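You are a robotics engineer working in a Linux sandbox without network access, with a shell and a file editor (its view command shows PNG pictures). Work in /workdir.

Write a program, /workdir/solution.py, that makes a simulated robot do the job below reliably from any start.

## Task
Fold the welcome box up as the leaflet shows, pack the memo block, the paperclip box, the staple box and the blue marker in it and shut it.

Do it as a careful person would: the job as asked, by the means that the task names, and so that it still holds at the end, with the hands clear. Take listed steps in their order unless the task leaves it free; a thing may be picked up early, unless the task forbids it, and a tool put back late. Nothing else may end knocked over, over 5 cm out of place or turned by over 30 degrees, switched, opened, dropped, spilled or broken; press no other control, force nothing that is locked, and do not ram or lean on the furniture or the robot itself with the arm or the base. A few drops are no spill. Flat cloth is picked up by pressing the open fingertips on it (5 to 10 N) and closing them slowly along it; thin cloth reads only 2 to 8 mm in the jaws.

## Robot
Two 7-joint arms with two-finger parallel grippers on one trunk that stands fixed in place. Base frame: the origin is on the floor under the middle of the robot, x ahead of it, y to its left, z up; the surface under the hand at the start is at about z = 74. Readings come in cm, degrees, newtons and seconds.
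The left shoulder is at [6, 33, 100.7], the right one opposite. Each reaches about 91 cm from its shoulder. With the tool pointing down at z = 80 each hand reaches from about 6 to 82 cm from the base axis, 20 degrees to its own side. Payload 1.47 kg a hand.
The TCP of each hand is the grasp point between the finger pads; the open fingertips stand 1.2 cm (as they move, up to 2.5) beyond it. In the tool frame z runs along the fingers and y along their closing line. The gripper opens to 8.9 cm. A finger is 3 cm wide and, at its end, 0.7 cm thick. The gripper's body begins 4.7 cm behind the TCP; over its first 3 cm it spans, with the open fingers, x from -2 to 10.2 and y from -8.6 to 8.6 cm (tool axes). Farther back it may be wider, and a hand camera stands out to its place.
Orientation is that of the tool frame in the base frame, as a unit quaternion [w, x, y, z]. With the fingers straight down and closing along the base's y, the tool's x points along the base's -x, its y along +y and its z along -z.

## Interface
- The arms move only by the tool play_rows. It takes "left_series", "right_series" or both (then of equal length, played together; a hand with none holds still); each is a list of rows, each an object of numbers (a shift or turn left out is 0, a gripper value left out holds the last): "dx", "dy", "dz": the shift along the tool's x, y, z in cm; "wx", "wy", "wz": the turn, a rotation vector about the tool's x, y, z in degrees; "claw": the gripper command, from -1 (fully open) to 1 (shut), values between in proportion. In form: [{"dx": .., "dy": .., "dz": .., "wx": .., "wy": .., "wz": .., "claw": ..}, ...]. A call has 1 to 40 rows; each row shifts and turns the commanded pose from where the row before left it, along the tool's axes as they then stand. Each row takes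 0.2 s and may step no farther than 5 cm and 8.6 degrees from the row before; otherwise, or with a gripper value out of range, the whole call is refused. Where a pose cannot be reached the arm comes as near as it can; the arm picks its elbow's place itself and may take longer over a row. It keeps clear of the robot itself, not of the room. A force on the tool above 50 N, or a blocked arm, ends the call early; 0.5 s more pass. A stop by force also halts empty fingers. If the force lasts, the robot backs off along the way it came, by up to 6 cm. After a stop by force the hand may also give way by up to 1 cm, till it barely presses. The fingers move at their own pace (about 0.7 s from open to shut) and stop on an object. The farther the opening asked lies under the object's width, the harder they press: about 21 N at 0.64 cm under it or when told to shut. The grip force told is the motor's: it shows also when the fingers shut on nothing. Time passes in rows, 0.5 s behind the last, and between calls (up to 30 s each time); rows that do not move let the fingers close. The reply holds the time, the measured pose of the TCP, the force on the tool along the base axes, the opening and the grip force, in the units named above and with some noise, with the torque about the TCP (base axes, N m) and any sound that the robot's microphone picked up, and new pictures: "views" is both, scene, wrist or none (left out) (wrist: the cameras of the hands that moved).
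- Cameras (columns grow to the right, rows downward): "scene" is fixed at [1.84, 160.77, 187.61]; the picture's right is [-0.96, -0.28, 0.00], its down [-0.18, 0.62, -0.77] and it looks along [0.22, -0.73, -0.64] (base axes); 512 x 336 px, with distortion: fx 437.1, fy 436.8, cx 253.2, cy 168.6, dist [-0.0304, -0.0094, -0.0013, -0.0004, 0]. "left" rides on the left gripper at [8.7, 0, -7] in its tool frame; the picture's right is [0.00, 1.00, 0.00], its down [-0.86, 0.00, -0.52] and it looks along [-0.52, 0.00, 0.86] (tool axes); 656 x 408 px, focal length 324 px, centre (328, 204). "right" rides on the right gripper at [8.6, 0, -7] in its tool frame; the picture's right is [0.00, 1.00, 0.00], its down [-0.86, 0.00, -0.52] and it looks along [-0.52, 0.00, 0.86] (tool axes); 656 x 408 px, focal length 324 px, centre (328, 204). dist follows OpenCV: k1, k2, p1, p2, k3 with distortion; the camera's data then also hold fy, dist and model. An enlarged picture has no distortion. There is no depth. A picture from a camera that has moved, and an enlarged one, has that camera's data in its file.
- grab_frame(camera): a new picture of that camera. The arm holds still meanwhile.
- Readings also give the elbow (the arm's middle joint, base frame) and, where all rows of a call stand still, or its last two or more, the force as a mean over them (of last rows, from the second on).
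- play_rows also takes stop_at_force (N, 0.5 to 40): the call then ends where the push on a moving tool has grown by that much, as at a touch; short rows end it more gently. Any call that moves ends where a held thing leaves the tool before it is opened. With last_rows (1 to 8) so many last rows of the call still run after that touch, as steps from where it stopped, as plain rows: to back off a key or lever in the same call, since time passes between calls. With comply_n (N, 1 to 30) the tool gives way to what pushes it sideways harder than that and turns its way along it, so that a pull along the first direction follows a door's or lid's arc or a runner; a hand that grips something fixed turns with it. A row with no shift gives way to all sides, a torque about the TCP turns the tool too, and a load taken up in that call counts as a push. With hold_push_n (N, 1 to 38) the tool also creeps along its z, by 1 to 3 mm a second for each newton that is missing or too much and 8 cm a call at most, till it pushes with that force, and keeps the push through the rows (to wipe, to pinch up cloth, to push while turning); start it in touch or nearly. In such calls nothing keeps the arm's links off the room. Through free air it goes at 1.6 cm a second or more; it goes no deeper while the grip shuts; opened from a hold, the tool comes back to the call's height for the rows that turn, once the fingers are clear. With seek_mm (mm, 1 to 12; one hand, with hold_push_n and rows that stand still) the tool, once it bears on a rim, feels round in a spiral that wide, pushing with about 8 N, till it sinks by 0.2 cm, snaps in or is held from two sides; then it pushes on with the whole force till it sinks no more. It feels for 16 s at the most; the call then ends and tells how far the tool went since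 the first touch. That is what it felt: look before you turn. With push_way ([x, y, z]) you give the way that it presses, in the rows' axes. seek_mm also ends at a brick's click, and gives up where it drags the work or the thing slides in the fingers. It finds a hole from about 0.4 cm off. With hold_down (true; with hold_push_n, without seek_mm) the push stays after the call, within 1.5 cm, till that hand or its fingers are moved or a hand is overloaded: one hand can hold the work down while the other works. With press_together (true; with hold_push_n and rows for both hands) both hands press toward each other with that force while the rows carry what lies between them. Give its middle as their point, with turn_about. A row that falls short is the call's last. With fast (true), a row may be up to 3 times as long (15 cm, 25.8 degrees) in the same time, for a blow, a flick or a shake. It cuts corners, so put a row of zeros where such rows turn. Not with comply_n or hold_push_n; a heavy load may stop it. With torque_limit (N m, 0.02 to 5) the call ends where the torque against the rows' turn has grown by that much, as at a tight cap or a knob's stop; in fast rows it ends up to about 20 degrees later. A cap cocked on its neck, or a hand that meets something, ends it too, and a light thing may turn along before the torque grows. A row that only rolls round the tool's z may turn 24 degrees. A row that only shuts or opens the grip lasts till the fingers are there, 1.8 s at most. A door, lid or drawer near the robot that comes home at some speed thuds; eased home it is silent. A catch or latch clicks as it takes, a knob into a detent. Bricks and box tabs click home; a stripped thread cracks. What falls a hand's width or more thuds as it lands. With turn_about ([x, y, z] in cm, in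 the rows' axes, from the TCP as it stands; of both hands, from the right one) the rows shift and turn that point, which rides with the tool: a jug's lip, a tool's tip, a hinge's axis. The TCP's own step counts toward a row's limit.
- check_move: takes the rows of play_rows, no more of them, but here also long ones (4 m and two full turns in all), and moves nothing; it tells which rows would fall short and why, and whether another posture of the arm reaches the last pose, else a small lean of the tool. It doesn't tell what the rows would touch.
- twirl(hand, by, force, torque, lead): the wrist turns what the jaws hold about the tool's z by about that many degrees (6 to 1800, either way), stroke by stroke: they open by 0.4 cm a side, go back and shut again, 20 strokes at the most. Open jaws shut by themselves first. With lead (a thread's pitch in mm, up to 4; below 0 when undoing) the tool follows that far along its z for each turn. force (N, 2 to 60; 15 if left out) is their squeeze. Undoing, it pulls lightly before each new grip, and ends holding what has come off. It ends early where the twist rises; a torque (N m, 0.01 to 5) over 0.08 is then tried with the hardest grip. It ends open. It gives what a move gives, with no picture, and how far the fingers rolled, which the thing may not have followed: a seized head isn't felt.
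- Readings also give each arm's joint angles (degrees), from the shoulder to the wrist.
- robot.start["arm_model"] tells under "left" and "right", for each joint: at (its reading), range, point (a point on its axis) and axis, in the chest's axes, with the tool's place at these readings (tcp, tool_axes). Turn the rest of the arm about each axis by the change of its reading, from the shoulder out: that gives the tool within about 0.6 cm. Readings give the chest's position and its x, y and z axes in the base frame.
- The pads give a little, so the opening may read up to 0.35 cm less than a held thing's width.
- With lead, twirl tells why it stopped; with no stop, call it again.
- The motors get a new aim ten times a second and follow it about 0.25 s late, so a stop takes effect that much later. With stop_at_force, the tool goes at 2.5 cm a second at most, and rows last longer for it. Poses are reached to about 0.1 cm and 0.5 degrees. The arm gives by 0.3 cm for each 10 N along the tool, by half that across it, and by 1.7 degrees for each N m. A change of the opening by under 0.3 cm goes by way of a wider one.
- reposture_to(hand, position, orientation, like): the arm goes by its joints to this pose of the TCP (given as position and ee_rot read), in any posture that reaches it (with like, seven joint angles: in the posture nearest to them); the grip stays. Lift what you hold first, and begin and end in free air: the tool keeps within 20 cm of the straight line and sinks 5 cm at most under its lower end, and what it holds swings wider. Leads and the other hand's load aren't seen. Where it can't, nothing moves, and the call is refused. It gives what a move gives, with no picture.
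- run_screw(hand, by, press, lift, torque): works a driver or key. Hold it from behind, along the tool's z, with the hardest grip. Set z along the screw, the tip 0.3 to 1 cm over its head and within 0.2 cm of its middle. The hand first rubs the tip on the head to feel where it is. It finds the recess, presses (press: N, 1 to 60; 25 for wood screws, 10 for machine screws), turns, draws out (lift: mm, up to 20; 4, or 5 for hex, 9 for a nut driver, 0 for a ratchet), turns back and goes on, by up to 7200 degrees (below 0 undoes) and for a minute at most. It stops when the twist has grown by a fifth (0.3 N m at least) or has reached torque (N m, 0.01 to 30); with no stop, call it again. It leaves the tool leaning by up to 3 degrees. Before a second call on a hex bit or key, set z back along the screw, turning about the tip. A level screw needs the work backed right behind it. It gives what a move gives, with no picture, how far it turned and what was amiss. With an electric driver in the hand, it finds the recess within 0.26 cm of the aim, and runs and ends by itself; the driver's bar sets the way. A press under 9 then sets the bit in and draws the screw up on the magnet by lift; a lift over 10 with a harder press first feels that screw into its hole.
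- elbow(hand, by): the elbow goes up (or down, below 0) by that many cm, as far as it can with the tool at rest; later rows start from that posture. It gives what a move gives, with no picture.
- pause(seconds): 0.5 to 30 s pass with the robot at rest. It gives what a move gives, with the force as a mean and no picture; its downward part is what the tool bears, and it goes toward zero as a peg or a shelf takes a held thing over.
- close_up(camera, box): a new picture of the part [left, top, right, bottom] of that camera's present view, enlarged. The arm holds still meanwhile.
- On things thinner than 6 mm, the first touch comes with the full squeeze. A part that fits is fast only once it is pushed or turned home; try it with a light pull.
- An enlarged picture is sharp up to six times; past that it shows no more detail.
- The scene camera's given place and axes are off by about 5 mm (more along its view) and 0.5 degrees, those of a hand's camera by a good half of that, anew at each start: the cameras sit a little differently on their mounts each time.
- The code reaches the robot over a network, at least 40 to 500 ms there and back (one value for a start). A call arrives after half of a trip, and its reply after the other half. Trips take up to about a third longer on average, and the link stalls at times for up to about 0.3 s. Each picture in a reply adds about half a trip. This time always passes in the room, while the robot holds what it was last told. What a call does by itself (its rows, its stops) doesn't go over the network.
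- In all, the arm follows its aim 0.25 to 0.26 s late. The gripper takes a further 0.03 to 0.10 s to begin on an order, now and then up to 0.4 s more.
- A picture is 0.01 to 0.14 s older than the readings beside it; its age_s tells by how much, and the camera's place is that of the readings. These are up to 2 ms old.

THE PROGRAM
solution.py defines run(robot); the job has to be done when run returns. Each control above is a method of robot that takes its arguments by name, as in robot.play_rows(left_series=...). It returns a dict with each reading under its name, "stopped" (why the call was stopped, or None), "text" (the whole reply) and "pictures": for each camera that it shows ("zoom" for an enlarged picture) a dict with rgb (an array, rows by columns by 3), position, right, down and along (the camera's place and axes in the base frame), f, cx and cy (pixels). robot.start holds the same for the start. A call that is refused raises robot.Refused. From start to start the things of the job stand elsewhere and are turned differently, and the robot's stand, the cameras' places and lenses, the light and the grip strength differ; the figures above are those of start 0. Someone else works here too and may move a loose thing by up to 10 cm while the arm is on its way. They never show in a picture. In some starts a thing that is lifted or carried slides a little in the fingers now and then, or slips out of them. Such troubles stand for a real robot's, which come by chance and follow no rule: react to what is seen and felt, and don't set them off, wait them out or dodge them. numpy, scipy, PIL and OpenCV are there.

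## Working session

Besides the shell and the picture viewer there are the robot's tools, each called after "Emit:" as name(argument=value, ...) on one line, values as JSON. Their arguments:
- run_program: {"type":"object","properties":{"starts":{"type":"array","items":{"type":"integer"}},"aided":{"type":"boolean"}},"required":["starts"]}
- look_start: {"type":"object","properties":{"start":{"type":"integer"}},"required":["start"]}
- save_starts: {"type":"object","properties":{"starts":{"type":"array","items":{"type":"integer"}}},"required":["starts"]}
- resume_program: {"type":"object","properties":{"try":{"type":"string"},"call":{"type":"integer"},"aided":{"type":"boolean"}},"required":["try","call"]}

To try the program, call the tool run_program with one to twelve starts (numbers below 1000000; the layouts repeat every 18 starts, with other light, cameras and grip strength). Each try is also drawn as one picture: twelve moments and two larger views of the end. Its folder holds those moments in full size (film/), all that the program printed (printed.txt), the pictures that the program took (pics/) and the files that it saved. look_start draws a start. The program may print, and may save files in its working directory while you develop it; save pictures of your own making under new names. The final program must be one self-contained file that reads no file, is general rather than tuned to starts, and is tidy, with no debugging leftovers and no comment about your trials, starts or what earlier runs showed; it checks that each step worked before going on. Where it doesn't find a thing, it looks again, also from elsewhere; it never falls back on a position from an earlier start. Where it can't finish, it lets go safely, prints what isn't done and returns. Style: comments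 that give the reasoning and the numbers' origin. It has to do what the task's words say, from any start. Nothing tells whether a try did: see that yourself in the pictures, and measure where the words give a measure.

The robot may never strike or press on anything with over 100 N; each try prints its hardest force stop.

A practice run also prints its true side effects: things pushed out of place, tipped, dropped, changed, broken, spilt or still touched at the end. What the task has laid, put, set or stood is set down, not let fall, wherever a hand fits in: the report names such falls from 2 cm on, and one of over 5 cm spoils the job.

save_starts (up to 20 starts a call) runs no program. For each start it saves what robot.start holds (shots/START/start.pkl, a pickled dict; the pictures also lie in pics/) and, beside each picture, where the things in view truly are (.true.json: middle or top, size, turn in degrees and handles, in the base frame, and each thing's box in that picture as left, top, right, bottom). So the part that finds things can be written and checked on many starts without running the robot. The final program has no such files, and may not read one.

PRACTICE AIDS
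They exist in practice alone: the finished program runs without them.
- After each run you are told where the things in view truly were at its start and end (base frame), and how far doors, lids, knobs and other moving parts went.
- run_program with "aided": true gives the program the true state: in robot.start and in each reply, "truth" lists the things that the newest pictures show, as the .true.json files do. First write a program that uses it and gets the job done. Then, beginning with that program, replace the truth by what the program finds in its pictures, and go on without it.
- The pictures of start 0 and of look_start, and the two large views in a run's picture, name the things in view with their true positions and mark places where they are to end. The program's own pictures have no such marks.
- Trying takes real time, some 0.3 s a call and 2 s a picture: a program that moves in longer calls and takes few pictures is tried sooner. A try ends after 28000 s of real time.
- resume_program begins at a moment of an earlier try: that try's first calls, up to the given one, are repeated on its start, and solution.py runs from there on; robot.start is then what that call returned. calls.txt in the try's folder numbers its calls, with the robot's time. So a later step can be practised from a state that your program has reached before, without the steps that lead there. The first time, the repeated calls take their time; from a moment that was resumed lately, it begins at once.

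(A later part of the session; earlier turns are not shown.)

```bash
cd /workdir && cat mk.sh && wc -l src/*.py && cat src/job.py
```

```text
#!/bin/bash
# mk.sh STAGE [extra python] : dev build
cd /workdir; (cat src/motion.py src/blank.py src/dev.py; echo "STAGE=${1:-0}; LAST=99; HOME=((45.5,6.1,74),15); KNOWN={}"; echo "$2"; cat src/job.py) > solution.py; python3 -c "import ast;ast.parse(open('/workdir/solution.py').read())"
    75 src/blank.py
    40 src/dev.py
    46 src/e1.py
    85 src/e2.py
    90 src/e3.py
   545 src/job.py
   510 src/job_old1.py
   502 src/job_old2.py
   331 src/motion.py
   264 src/motion_old1.py
  2488 total

RIM = 5.35
ON_RIM = (0, -9.3, 30)
# name: size (across, along, high), place in the box (u, v), long side along u, gripped across
ITEMS = {"memo block": ((5.1, 7.6, 1.8), (0, -1.6), False, True), "paperclip box": ((4.0, 6.0, 2.0), (-5.3, -2.0), False, False),
         "staple box": ((3.6, 6.6, 1.8), (5.1, -1.8), False, False), "blue marker": ((1.8, 12.6, 1.8), (0, 5.2), True, True)}

class Job(Hands):
    def __init__(self, robot):
        super().__init__(robot)
        for c in ('scene','right','left'):
            if 'welcome box' not in robot.truth: robot.grab_frame(camera=c)
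        self.box = true_box(robot)
        self.home = Box(self.box.centre, self.box.yaw)
        self.spot = None

    def see(self, arm, tag=''):
        box = self.box
        keep = dict(box.angle)
        self.robot.tag = str(tag); F = {}
        for c in (('scene', 'left', 'right') if arm == 'scene' else (arm.name,)):
            self.robot.grab_frame(camera=c); F.update(self.robot.fresh)
        self.robot.fresh = F; true_box(self.robot, box)
        for n in PANELS:
            if n not in F: box.angle[n] = keep[n]
        if 'lid' in F and 'back wall' not in F:
            pv = box.local(vec(*F['lid']['pivot'])); box.angle['back wall'] = float(np.degrees(np.arctan2(pv[2] - 0.15, pv[1] - 9.15)))
        P(self.robot.n, tag, angles(self.robot), *[f"{a.name[0]} {box.local(a.pos)} F{np.round(box.axes.T @ a.force, 0)}" for a in (self.left, self.right) if a is arm or arm == 'scene'])

    # ------------------------------------------------------------ getting about

    def tool(self, yaw, lean=0.0, away=0.0):
        """Tool axes: the camera toward the robot (yaw 0), the front (90), the leaflet (180) or the lid (270);
        the wrist leaning toward the front by `lean` and toward the leaflet by `away`."""
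        return self.box.axes @ rot_y(away) @ rot_x(lean) @ rot_z(yaw) @ DOWN

    def station(self, arm):
        """A free point on the arm's side of the box, above the standing lid and the leaflet (27 cm)."""
        return arm.handy(self.box.at(0, 4 + 23 * arm.side, 33))

    def begin(self):
        for arm in (self.left, self.right):
            self.shift(arm, max(0, self.station(arm)[2] - arm.p[2]) * UP)
        for arm in (self.left, self.right):
            self.reposture(arm, arm.handy(vec(42, 10 + 28 * arm.side, 110)), wrap(90 * arm.side - arm.bearing(vec(42, 10 + 28 * arm.side, 110))))
        for arm in (self.left, self.right): self.see(arm, 'survey')
        for arm in (self.right, self.left):
            self.leave(self.other(arm))
            for yaw, u, v, z in ((180 + 90 * arm.side, 0, 15, 24), (180, 2, 5, 22)):
                self.go(arm, (arm.handy(self.box.at(u, v * arm.side, z), 35, 60), self.tool(yaw), OPEN)); self.see(arm, 'calib')

    def go(self, arm, hover, then=()):
        self.travel(arm, self.station(arm), hover, then)

    def leave(self, arm):
        """Draw back along the fingers, then rise to the station."""
        if self.spot and self.spot[0] is arm:
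            self.spot = None
        if np.linalg.norm(arm.p - self.station(arm)) > 5:
            self.move(arm, raised(arm.pose, max(0, self.box.centre[2] + 11 - arm.p[2])), arm.upright_at(self.station(arm)))

    def hold_pose(self, arm, u, v, lean=25):
        R = self.tool(180 + 90 * arm.side, -lean * arm.side)
        if abs(v) > HALF_V:
            return pose_for(self.box.at(u, v, RIM), R, 6.5)
        return pose_for(self.box.at(u, v, CARD), R, 6.5, x=1.5)

    def hop(self, arm, pose):
        """Go over the walls to a pose: straight there if the hand hardly turns, else by the station."""
        lift, hover = max(0, self.box.centre[2] + 11 - arm.p[2]), raised(pose, self.box.centre[2] + 11 - pose[0][2])
        self.shift(arm, lift * UP)
        if np.linalg.norm(turn_between(arm.R, pose[1])) < 45 and lift and self.reachable(arm, [hover, pose]):
            self.move(arm, hover)
        else:
            self.go(arm, hover, [pose])

    def hold(self, arm, spot):
        """Set both fingertips on the base."""
        pose = self.hold_pose(arm, *spot)
        self.hop(arm, pose); self.see(arm, 'hold')
        self.move(arm, raised(pose, 0.5))
        self.press(arm, -10 * UP, 8)
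        self.spot = arm, spot

    def brace(self, arm, force, against=(0, 0, 0)):
        """Press down, and take out the sideways strain that this leaves in the arm."""
        self.press(arm, -force * UP, 8, hold_down=True)
        for _ in range(2):
            off = (arm.force - against) * vec(1, 1, 0)
            if np.linalg.norm(off) < 2:
                break
            self.move(arm, *[(arm.p + 0.08 * off, arm.R, arm.opening)] * 3, push=-force * UP, hold_down=True)

    def best_place(self, holder, holds, paths):
        """Where the box should lie for one arm to hold it in a pose while the other follows these paths.

        It stays on the ground that the flat blank covered: the leaflet stands 1.7 cm or more behind
        that and leans away by 0.7 cm a cm, and the tray lies beyond its front end.
        """
        box, home, arm = self.box, self.home, self.other(holder)
        u, v, turns = np.mgrid[-9:9.1:1.5, -18:12.1:2, -30:31:5].reshape(3, -1)
        spin = Rotation.from_rotvec(np.outer(turns, UP), degrees=True).as_matrix()
        centres = box.centre + np.c_[u, v, 0 * u] @ box.axes.T
        points = np.vstack([box.corners(name) for name in PANELS] + [hull(pose) for path in paths for pose in path])
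        pu, pv, pz = home.local(centres[:, None] + (points - box.centre) @ spin.swapaxes(1, 2)).T
        over = np.max([(pu - 15.2 - 0.7 * pz).max(0), (-20.3 - 3 * pz - pv).max(0), (-14.7 - pu[:4]).max(0)], 0)
        cost = 30 * np.maximum(over, 0) + 0.03 * np.hypot(u, v) + 0.015 * abs(turns) + 0.7 * (abs(u) + abs(v) + abs(turns) > 0)
        best = np.argsort(cost)[:600]
        cost, ways = cost[best], (turns[best], centres[best] - spin[best] @ box.centre)
        strain = 0
        for pose in holds:
            more, (_, still) = holder.rehearse([raised(pose, 7), pose], *ways)
            strain = np.maximum(strain, more)
        for path in paths:
            more, skeletons = arm.rehearse([path[0]] + self.steps(path[0], path[1:], 8, 16), *ways)
            near = np.max([np.maximum(crowding(s[:, :9], still), crowding(s, still[:, :9])) for s in skeletons], 0)
            strain = np.maximum(strain, more + near)
        i = best[np.argmin(cost + strain)]
        P('  place', np.array([u[i], v[i], turns[i], 10 * strain[np.argmin(cost + strain)], 10 * strain[0], 10 * over[i]]))
        return Box(centres[i], box.yaw + turns[i])

    def other(self, arm):
        return self.left if arm is self.right else self.right

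    def carry(self, arm, place):
        """Slide the pinched box to a place."""
        box, turn = self.box, rot_z(place.yaw - self.box.yaw)
        self.move(arm, (place.centre + turn @ (arm.p - box.centre), turn @ arm.R, arm.opening), step=1, turn=3)
        box.centre, box.yaw = place.centre, place.yaw

    def steady(self, holder, spot, needs, force, against=(0, 0, 0), later=()):
        """Hold the box down at a spot, first moving it to where the other arm's poses are in easy reach."""
        box, arm = self.box, self.left if holder is self.right else self.right
        pinch = pose_for(box.at(HALF_U * holder.side, 1.5 * holder.side, 2.2), self.tool(180 + 90 * holder.side, -15 * holder.side), 0.3)[:2]
        place = self.best_place(holder, [(*pinch, 5), *later, self.hold_pose(holder, *spot)], needs) if needs else box
        if np.linalg.norm(place.centre - box.centre) > 0.1 or place.yaw != box.yaw:
            self.leave(arm)
            self.hop(holder, (*pinch, 5)); self.see(holder, 'pinch')
            self.move(holder, (*pinch, 5))
            self.grip(holder, 0)
            self.carry(holder, place)
            self.grip(holder, 5)
            self.spot = None
            P('  meant', box.centre, box.yaw); self.see(holder, 'carried')
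        if self.spot != (holder, spot):
            if self.spot and self.spot[0] is arm:
                self.leave(arm)
            self.hold(holder, spot)
        self.brace(holder, force, box.axes @ against)

    # ------------------------------------------------------------ walls

    def edge_pose(self, edge, inward, R0, opening):
        """The fingers side by side at a flat panel's edge, one a little ahead of the other."""
        x = 1.5 * np.sign(inward @ R0[:, 0])
        y = (opening / 2 + 0.3) * np.sign(np.cross(UP, inward) @ R0[:, 1])
        a, b = vec(x, -y, tip_reach(opening)), vec(x, y, tip_reach(opening))
        R = rot_z(5) @ R0
        return (edge + R0 @ vec(0, -y, 0) - 0.7 * inward - R @ a, R, opening), a, b

    def raise_panel(self, arm, edge, inward, R0, length, opening, force):
        start, a, b = self.edge_pose(edge, inward, R0, opening)
        tip, R = (a + b) / 2, start[1]
        self.move(arm, raised(start, 4), raised(start, 0.4))
        for _ in range(4):
            self.press(arm, -4 * UP, 5)
            if arm.force[2] > 2.5:
                break
        table = arm.pos[2]
        self.move(arm, *[(arm.pos + 0.05 * UP + 0.4 * inward, R, opening)] * 7, push=9 * inward)
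        p, path = vec(*arm.p[:2], table + 0.05), []
        roll = np.degrees(0.98 / (opening + 0.6))
        for pivot, axis, angle, rows in ((b, UP, 0, 1), (b, inward, -roll, 6), (a, UP, -11, 6), (b, inward, roll, 3), (b, UP, 6, 3)):
            for _ in range(rows):
                turn = rot(axis, angle / rows)
                p, R = p + R @ pivot - turn @ R @ pivot, turn @ R
                path.append((p, R, opening))
        self.move(arm, *path, push=9 * inward)
        crease = arm.pos + arm.ori @ tip + length * inward
        crease[2] = self.box.centre[2] + CARD / 2

        def pose(angle, lean, reach=None):
            out, normal = -cos(angle) * inward + sin(angle) * UP, -sin(angle) * inward - cos(angle) * UP
            R = rot(np.cross(inward, UP), lean) @ R0
            p = crease + (reach or length) * out + CARD / 2 * normal
            if not reach:
                p += np.interp(angle, (35, 60), (0.7, 1.2)) * R[:, 2]
            return p - R @ tip, R, opening
        ahead = (arm.p - arm.pos) @ inward * inward
        path = [pose(a, np.interp(length * sin(a), (0.9, 1.9), (0, 16))) for a in np.linspace(np.degrees(0.9 / length), 46, 14)]
        self.move(arm, *[(p + ahead, R, w) for p, R, w in path], push=force * inward)
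        return crease, tip, pose

    def side_poses(self, arm, s):
        inward, R0 = self.box.axes @ vec(-s, 0, 0), self.tool(90 - 90 * s)
        edge = self.box.at(s * (HALF_U + WALL), 3.5 * arm.side)
        start = self.edge_pose(edge, inward, R0, 6.0)[0]
        leaning = pose_for(edge + 1.5 * UP - inward, rot(np.cross(inward, UP), 16) @ R0, 6.0)
        return edge, inward, R0, [start, leaning, pose_for(edge + 7 * inward + 2.5 * UP, R0, 6.0)]

    def fold_side(self, name, arm, holder):
        box, s = self.box, PANELS[name][2][0]
        self.steady(holder, (-s, 6 * holder.side), [self.side_poses(arm, s)[3]] if s > 0 else [], 36, (-5 * s, 0, 0))
        poses = self.side_poses(arm, s)[3]
        self.go(arm, raised(poses[0], 8), poses)
        self.see(arm, name)
        edge, inward, R0, _ = self.side_poses(arm, s)
        crease, tip, pose = self.raise_panel(arm, edge, inward, R0, WALL, 6.0, 9)
        path = [pose(a, 16) for a in (54, 61, 68)] + [pose(a, np.interp(a, (75, 100), (16, 0)), 3.9) for a in range(75, 146, 7)]
        self.move(arm, *path, pose(150, 0, 3.9))
        for _ in range(2):
            off = arm.pos + arm.ori @ tip - crease
            angle = np.degrees(np.arctan2(off[2], -off @ inward)) + 2.2
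            self.shift(arm, 1.5 * (pose(147, 0, 3.9)[0] - pose(angle, 0, 3.9)[0]))
        self.rest(14); P('  held', angle, box.axes.T @ arm.force)
        out = crease - 2.0 * inward + 4 * UP - R0 @ tip, R0, 6.0
        self.move(arm, *[pose(a, 0, 3.9) for a in (135, 120, 105, 90)], out, raised(out, 7))
        self.see(arm, 'done')
        if box.angle[name] < 70: raise Failed(name)

    def ear_pose(self, su, sv, ease, u, v, opening):
        """The leading corner of the inner finger's pad, from the ear's crease (outward is positive)."""
        lean = 25 - 23 * ease
        R = self.tool(-90 * sv, -lean * sv, 7 * ease)
        point = self.box.at(su * (HALF_U + 0.2 + u), sv * (EAR_V + v), 2.55 + 1.5 * sin(lean))
        return pose_for(point, R, opening, x=-1.5, finger=np.sign(-su * self.box.axes[:, 0] @ R[:, 1]))

    def fold_ear(self, name, arm, holder):
        box, wide = self.box, 7.0
        su, sv = np.sign(PANELS[name][1])
        strain = lambda ease: arm.rehearse([self.ear_pose(su, sv, ease, 5.2, 3.5, 0)], np.zeros(1), np.zeros((1, 3)))[0][0]
        ease = min((0, 0.35, 0.7, 1), key=lambda ease: strain(ease) + ease); P('  ease', ease, strain(ease))
        corner = lambda *at: self.ear_pose(su, sv, ease, *at)

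        def pose(angle, opening):
            thick = np.interp(angle, (60, 90), (0.9, 0))
            return corner(-4.0 * sin(angle) + 0.15 * cos(angle) + thick, 4.0 * cos(angle) + 0.15 * sin(angle), opening)
        self.go(arm, raised(corner(5.2, 3.5, 0.0), 7), [corner(5.2, 3.5, 0.0), pose(70, wide), pose(140, wide)])
        self.see(arm, name)
        end = 1.75
        self.move(arm, raised(corner(5.2, 3.5, 0.0), 4), corner(5.2, 3.5, 0.0), *[pose(a, np.interp(a, (0, 50), (0, wide))) for a in range(0, 141, 10)])
        self.move(arm, *[corner(0.15 - end, -4.0, end)] * 4, step=0.5)
        self.rest(2)
        self.grip(arm, wide)
        self.move(arm, corner(-0.25 - wide, -4.0, wide), *[corner(1.0 - wide, -4.0, wide)] * 2, step=0.7)
        self.shift(arm, 7 * UP); self.see(arm, 'ear done')
        if box.angle[name] < 70: raise Failed(name)

    def fold_ears(self, end, arm, holder):
        sv = arm.side
        needs = [[self.ear_pose(su, sv, 0.7 * (su < 0 < sv), *at) for at in ((5.2, 3.5, 0), (-2.5, -3, 7))] for su in (-1, 1)]
        self.steady(holder, (0, -3 * sv, 22), needs + ([self.front_poses(), self.roll_poses()] if sv < 0 else []), 22)
        for side in ("far", "near"):
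            self.fold_ear(f"{side} {end} ear", arm, holder)

    def front_poses(self):
        box = self.box
        return [self.edge_pose(box.at(0, -INNER_END), box.axes[:, 1], self.tool(90), 4.5)[0], pose_for(box.at(0, -9, 3), self.tool(90, 16), 4.5)]

    def raise_front(self):
        box, arm = self.box, self.right
< truncated lines 277-296 >
...r=np.sign(box.axes[:, 1] @ R[:, 1]))

        def pose(a):
            top, lean = min(a, 90), np.interp(a, (0, 20, 40, 60, 90, 165), (50, 56, 50, 38, 22, 0))
            hinge = vec(-HALF_V + 0.7 * sin(top), 5.2 + 0.7 * cos(top))
            along, normal = vec(sin(a), cos(a)), vec(-cos(a), sin(a))
            v, z = hinge + 3.5 * along + 0.15 * normal
            if a + lean < 90:
                v, z = vec(v, z) + 0.7 * (along - vec(cos(lean), sin(lean)))
            return corner(v, z, lean, 6.5 if a < 70 else (v + 9.3) / cos(lean) + np.interp(a, (90, 135), (0.7, 0)))

        def upright(wall):
            return corner(-HALF_V - 10.5 * cos(wall) - 0.8, 10.5 * sin(wall) - 1.35, np.interp(wall, (50, 85), (15, 40)), 6.5)
        return upright, pose

    def roll_front(self):
        arm, (upright, pose) = self.right, self.rolling()
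        self.shift(arm, 6 * UP)
        self.go(arm, raised(upright(30), 9), self.roll_poses())
        self.move(arm, upright(30))
        self.move(arm, *[upright(a) for a in range(35, 86, 5)], pose(0), step=1); self.see(arm, 'upright')
        self.move(arm, *[pose(a) for a in (10, 20, 30, 40)], step=0.4, turn=3); self.see(arm, 'over')
        self.move(arm, *[pose(a) for a in (50, 60, 75, 90)], step=0.4, turn=3); self.see(arm, 'over')
        self.move(arm, *[pose(a) for a in (105, 120, 135, 150)], step=0.3, turn=2); self.see(arm, 'rolled')

    def latch_front(self):
        box, arm, R = self.box, self.right, self.tool(180)
        low = lambda w, z=0.45: pose_for(box.at(0, -9.3 + w, z), R, w, finger=np.sign(box.axes[:, 1] @ R[:, 1]))
        self.move(arm, low(3.1, 1.2), low(3.1), step=0.3, turn=3)
        self.heard = ""
        self.move(arm, *[low(w) for w in (2.6, 2.2, 1.8, 1.4, 1.0) for _ in range(3)])
        self.grip(arm, 0); self.see(arm, f'latched {arm.width} {"click" in self.heard}')
        if arm.width > 1.4: raise Failed('latch')
        rim = arm.pos * vec(1, 1, 0) + (box.centre[2] + 5.35) * UP
        self.grip(arm, 2.5)
        self.move(arm, pose_for(rim + UP, R, 2.5), *[pose_for(rim + UP, R, 0)] * 4, pose_for(rim + 0.4 * UP, R, 0))
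        self.press(arm, -36 * UP, 12); self.see(arm, f'pressed {"click" in self.heard}')
        self.shift(arm, 2.5 * UP)
        self.move(arm, *[pose_for(rim + UP, R, 4)] * 4, pose_for(rim - 4.65 * UP, R, 1)[:2] + (4,))
        self.grip(arm, 0); self.see(arm, f'pinched {arm.width}')

    # ------------------------------------------------------------ lid

    def posed(self, **angles):
        """A copy of the box with some creases folded otherwise."""
        box = Box(self.box.centre, self.box.yaw)
        box.angle = {**self.box.angle, **{name.replace("_", " "): angle for name, angle in angles.items()}}
        return box

    def flap_pose(self, wall, lid, flap, opening=0.0):
        F, t = self.posed(back_wall=wall, lid=lid, flap=flap).frame("flap")
        R = F @ np.c_[(1, 0, 0), (0, 0, 1), (0, -1, 0)]
        return pose_for(t + F @ vec(0, LID_END + 1.8, CARD / 2), R, 0.3)[:2] + (opening,)

    def raise_back(self):
        box, arm, holder = self.box, self.left, self.right
        self.leave(arm)
        self.carry(holder, self.best_place(holder, [holder.pose, self.hold_pose(holder, 0, 1, 28)], [[backed(self.flap_pose(8, 0, 18), 7), *[self.flap_pose(a, 14, 0) for a in (4, 45, 88)]]]))
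        self.see(holder, 'carried')
        level, edge, tilt = holder.pose, box.at(0, -HALF_V - CARD / 2), rot(box.axes[:, 0], 12)
        tilted = lambda pose: (edge + tilt @ (pose[0] - edge), tilt @ pose[1], pose[2])
        pose = tilted(self.flap_pose(-2, -2, 18, 6.0))
        self.go(arm, raised(backed(pose, 7), 6), [backed(pose, 6), pose, self.flap_pose(45, 14, 0)])
        self.move(holder, tilted(level), turn=2)
        self.move(arm, backed(pose, 6)); self.see(arm, 'tilted')
        self.move(arm, pose, step=2)
        self.grip(arm, 2)
        self.move(holder, level, turn=2)
        self.grip(holder, 4)
        self.move(arm, self.flap_pose(4, 20, 4, 2.0), step=1)
        self.grip(arm, 0)
        if arm.width < 0.1: P('flap width', arm.width)
        self.shift(holder, 9 * UP)
        self.hold(holder, (0, 1, 28))
        self.brace(holder, 30); self.see('scene', 'held')
        for lo, hi in ((4, 32), (32, 60), (60, 88)):
            first = self.flap_pose(lo, 14, 0)
            ahead = (arm.p - first[0]) @ first[1][:, 2]
            self.move(arm, *[backed(self.flap_pose(a, 14, 0), -ahead) for a in np.linspace(lo, hi, 13)], push=-8 * arm.R[:, 2]); self.see('scene', f'pulled {hi} {ahead:.2f}')
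        self.rest(8)
        self.lower_back()

    def lower_back(self):
        arm = self.left
        self.move(arm, *[self.flap_pose(w, l, 0) for w, l in zip(np.linspace(86, 54, 10), np.linspace(12, 4, 10))])
        self.grip(arm, 5)
        self.move(arm, backed(arm.pose, 6)); self.see('scene', 'back up')

    def on_panel(self, box, name, s, slant, point, opening, finger=0):
        """The fingers along a panel, pointing at the lid's hinge and slanting toward its middle."""
        F, t = box.frame(name)
        z, x = vec(-s * sin(slant), -cos(slant), 0), vec(-s * cos(slant), sin(slant), 0)
        R = F @ np.c_[x, np.cross(z, x), z]
        return pose_for(t + F @ point, R, opening, x=1.5, finger=finger * np.sign(R[:, 1] @ F[:, 2]))

    def twist_pose(self, name, fold, opening=0.0):
        s = PANELS[name][2][0]
        return self.on_panel(self.posed(**{name: fold}), name, s, 22, vec(s * (WING_U + 2.2), 28.4, CARD / 2), 0.3)[:2] + (opening,)

    def squeeze_pose(self, name, fold):
        s, r = PANELS[name][2][0], np.interp(fold, (75, 125), (2.7, 3.1))
        inward, depth = -r * cos(fold) - 0.15 * sin(fold), r * sin(fold) - 0.15 * cos(fold)
        opening = depth + np.interp(fold, (100, 135, 163), (2.5, 0.25, -0.05))
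        return self.on_panel(self.box, "lid", s, 33, vec(s * (WING_U - inward), 28.3, CARD / 2 + depth), opening, finger=1)

    def fold_wing(self, name):
        box, arm, holder = self.box, self.left, self.right
        twist, squeeze = lambda *a: self.twist_pose(name, *a), lambda *a: self.squeeze_pose(name, *a)
        poses = lambda: [twist(0, 7.5), twist(60), twist(125), twist(60), squeeze(50), squeeze(163)]
        self.steady(holder, (0, 1, 28), [[backed(twist(0), 9), *poses()]], 30)
        self.go(arm, backed(twist(0, 7.5), 9), poses())
        self.see('scene', name)
        self.move(arm, backed(twist(0, 7.5), 8), twist(0, 7.5), step=2)
        self.grip(arm, 0)
        self.move(arm, *[twist(a) for a in range(0, 126, 5)])
        self.rest(2)
        self.move(arm, *[twist(a) for a in range(125, 69, -5)])
        self.grip(arm, 2.5)
        self.move(arm, backed(twist(70, 2.5), 5), step=1.5); self.see('scene', 'let go')
        self.move(arm, backed(squeeze(50), 5), squeeze(50), step=2)
        self.move(arm, *[squeeze(a) for a in np.linspace(50, 163, 13)[1:]], squeeze(163), step=0.4); keep = dict(box.angle); self.see('scene', f'swept {arm.width}'); box.angle = keep
        self.rest(8)
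        self.move(arm, *[squeeze(a) for a in (150, 135, 120, 105, 90, 75)], step=0.5)
        self.move(arm, backed(squeeze(75), 7), step=2); self.see('scene', 'wing done')

    def fold_flap(self):
        box, arm = self.box, self.left

        def pose(fold, opening=0.0):
            return self.flap_pose(box.angle["back wall"], box.angle["lid"], fold, opening)
        poses = lambda: [pose(0, 7.5), pose(60), pose(128)]
        self.steady(self.right, ON_RIM, [[backed(pose(0), 8), *poses()]], 20, later=[self.place_pose(name) for name in ITEMS])
        self.go(arm, backed(pose(0, 7.5), 8), poses()); self.see(arm, 'flap')
        self.move(arm, pose(0, 7.5), step=2)
        self.grip(arm, 0)
        self.move(arm, *[pose(a) for a in range(0, 129, 4)]); keep = dict(box.angle); self.see('scene', f'twisted {arm.width} {arm.torque}'); box.angle = keep
        self.rest(8)
        self.move(arm, *[pose(a) for a in range(128, 74, -4)])
        self.grip(arm, 4)
        self.move(arm, backed(arm.pose, 6)); self.see('scene', 'flap done')

    def push_pose(self, wall, lid, r=2.3, off=0.0):
        """The shut fingers on the lid's outside, r from its hinge."""
        F, t = self.posed(back_wall=wall, lid=lid).frame("lid")
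        slant = np.interp(wall + lid, (40, 62, 118, 180), (25, 40, 60, 105))
        R = self.tool(180, wall + lid - slant - 90)
        return pose_for(t + F @ vec(0, LID_START + r, -off - 0.65 * abs(cos(slant))), R, 0)

    def tuck_pose(self, lid, fold, wall=87):
        """One fingertip on the lid and one on the flap, either side of their crease."""
        box = self.posed(back_wall=wall, lid=lid, flap=fold)
        (F, t), (G, s) = box.frame("lid"), box.frame("flap")
        upper, lower = t + F @ vec(0, LID_END - 2.6, 0), s + G @ vec(0, LID_END + 2.2, 0)
        x, y = box.axes[:, 0], unit(upper - lower)
        R = np.c_[x, -y, -np.cross(x, y)]
        return pose_for((upper + lower) / 2, R, np.linalg.norm(upper - lower))

    def shut(self):
        box, arm, holder = self.box, self.left, self.right
        self.leave(arm)
        prev = vec(box.angle["back wall"], box.angle["lid"])
        poses = lambda: [backed(self.push_pose(*prev, 15.5, 2), 7), self.push_pose(50, 12), self.push_pose(88, 28), self.push_pose(89, 86)]
        self.steady(holder, ON_RIM, [poses()], 20); self.see('scene', 'clamped')
        first = self.push_pose(*prev, 15.5, 2)
        self.go(arm, raised(backed(first, 7), 12), poses())
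        self.move(arm, backed(first, 7), first, step=2); self.see('scene', 'near')
        prev = vec(*prev, 15.5)
        for st in ((47, 17, 15.5), (52, 12, 2.3), (88, 28, 2.3), (89, 42, 2.3), (89, 52, 2.3), (89, 60, 2.3)):
            self.move(arm, *[self.push_pose(*(prev + (vec(*st) - prev) * k / 6)) for k in range(1, 7)], step=0.4 if prev[2] < 3 else 1, turn=4); self.see('scene', st); prev = vec(*st)
            if np.linalg.norm(arm.force) > 22: raise Failed('jam')
        self.tuck()

    def tuck(self):
        box, arm, holder = self.box, self.left, self.right
        start = self.tuck_pose(57, 70)
        clear = backed(holder.pose, 3)[0] - 5 * box.axes[:, 1] + 3 * UP
        self.move(holder, backed(holder.pose, 3), (clear, self.tool(180, 30), start[2]), (backed(start, 5)[0] - 5 * box.axes[:, 1], self.tool(180, 15), start[2]), backed(start, 4)); self.see('scene', 'R off')
        self.move(holder, start, *[self.tuck_pose(62, f) for f in (80, 90, 100, 110, 118)], step=0.4); self.see('scene', 'tucked')
        for lid in (68, 74, 79, 82.5):
            self.move(arm, self.push_pose(89, lid + 3), step=0.4, turn=3)
            self.move(holder, self.tuck_pose(lid, 118), step=0.4, turn=3); self.see('scene', lid)
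            if np.linalg.norm(holder.force) > 15: raise Failed('jam')
        R = self.tool(180, 12)
        on = lambda z: pose_for(box.at(0, -5.6, z), R, 6, finger=np.sign(R[2, 1]))
        self.move(holder, on(7.9), step=0.4, turn=3); self.see('scene', 'turned')
        self.move(arm, self.push_pose(90, 92), step=0.4, turn=3); self.see('scene', 'L down')
        self.move(holder, on(5.5), step=0.4); self.see('scene', 'down')
        self.shift(arm, 5 * UP, step=1); self.see('scene', 'L off')
        self.shift(holder, 5 * UP, step=1); self.see('scene', 'R off'); self.rest(10); self.see('scene', '10 s')
        self.shift(holder, 6 * UP - 4 * box.axes[:, 1])
        self.leave(arm); self.leave(holder); self.see(arm, 'end'); self.see(holder, 'end')

    # ------------------------------------------------------------ packing

    def upright(self, arm, heading, point):
        """Fingers down and closing along a heading; the camera away from the shoulder, where the roll has room both ways."""
        return max((rot_z(heading + side) @ DOWN for side in (-90, 90)), key=lambda R: R[:, 0] @ rot_z(-45) @ (point - arm.shoulder))

    def place_pose(self, name):
        size, spot, along_u, across = ITEMS[name]
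        R = self.upright(self.right, self.box.yaw + (90 if along_u == across else 0), self.box.centre)
        return pose_for(self.box.at(*spot, CARD + 0.35), R, size[0] if across else size[1])[0], R, 0

    def swing(self, arm, pose):
        """Carry to an upright pose, turning the way that keeps the last joint off its end."""
        roll = lambda p, R: wrap(heading(R) + 180 - arm.bearing(p))
        turn = roll(*pose[:2]) - roll(arm.p, arm.R) + arm.bearing(pose[0]) - arm.bearing(arm.p)
        way, u = pose[0] - arm.p, self.box.axes[:, 0]
        early = min(0, way @ u) * u
        self.move(arm, *[(arm.p + early + s * (way - early), rot_z(s * turn) @ arm.R, pose[2]) for s in (0.3, 0.65)], pose, carrying=True)

    def pack(self, name):
        box, arm = self.box, self.right
        size, spot, along_u, across = ITEMS[name]
        span = size[0] if across else size[1]
        t = self.robot.truth[name]
        R = self.upright(arm, t['yaw'] + (0 if across else 90), vec(*t['centre']))
        depth = 0.35
        grasp = pose_for(vec(*t['centre'][:2], t['centre'][2] - size[2] / 2 + depth), R, span)[0], R, span + 1.3
        self.travel(arm, arm.handy(grasp[0] + 25 * UP), raised(grasp, 8), [grasp]); self.see(arm, name)
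        self.move(arm, grasp, step=2)
        self.grip(arm, 0); P('  width', arm.width)
        place = self.place_pose(name)
        self.shift(arm, 7 * UP, carrying=True)
        self.swing(arm, raised(place, 7))
        self.move(arm, raised(place, 0.8), carrying=True)
        self.move(arm, raised(place, -0.3), step=0.15, stop_at_force=3, carrying=True); P('  set', box.local(arm.pos), box.local(place[0]), arm.force)
        self.grip(arm, span + 0.8)
        self.shift(arm, 10 * UP); self.see(arm, 'packed'); P('  at', box.local(vec(*self.robot.truth[name]['centre'])))


def run(robot):
    robot=Spy(robot); j=Job(robot); L,R=j.left,j.right; box=j.box
    try:
      if STAGE>0:
        j.home=Box(*HOME); j.see('scene','start')
        for n,a in KNOWN.items():
            if n not in robot.fresh: box.angle[n]=a
      if STAGE<=0:
        j.begin()
        j.fold_side('near side',R,L)
        j.fold_side('far side',L,R)
      if STAGE<=1:
        j.fold_ears('back',L,R); j.fold_ears('front',R,L)
      if STAGE<=2: j.raise_front()
      if STAGE<=2.5: j.roll_front()
      if STAGE<=2.7: j.latch_front()
      if STAGE<=3<=LAST:
        j.raise_back()
      if STAGE==3.5: j.lower_back()
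      if STAGE in (4,4.5,5): j.spot=(R,(0,1,28))
      if STAGE<=4<=LAST:
        j.fold_wing('far wing')
      if STAGE<=4.5<=LAST: j.fold_wing('near wing')
      if STAGE<=5<=LAST:
        j.fold_flap()
      if STAGE<=6<=LAST:
        j.leave(L); j.leave(R)
        for n in ITEMS: j.pack(n)
      if STAGE<=7<=LAST: j.shut()
      if STAGE==8: j.tuck()
    except Failed as e: P('FAILED',e); print('FAILED',e,robot.n)
    except Exception:
        import traceback; P(traceback.format_exc()); print('EXC')
    finally: robot.save()
```

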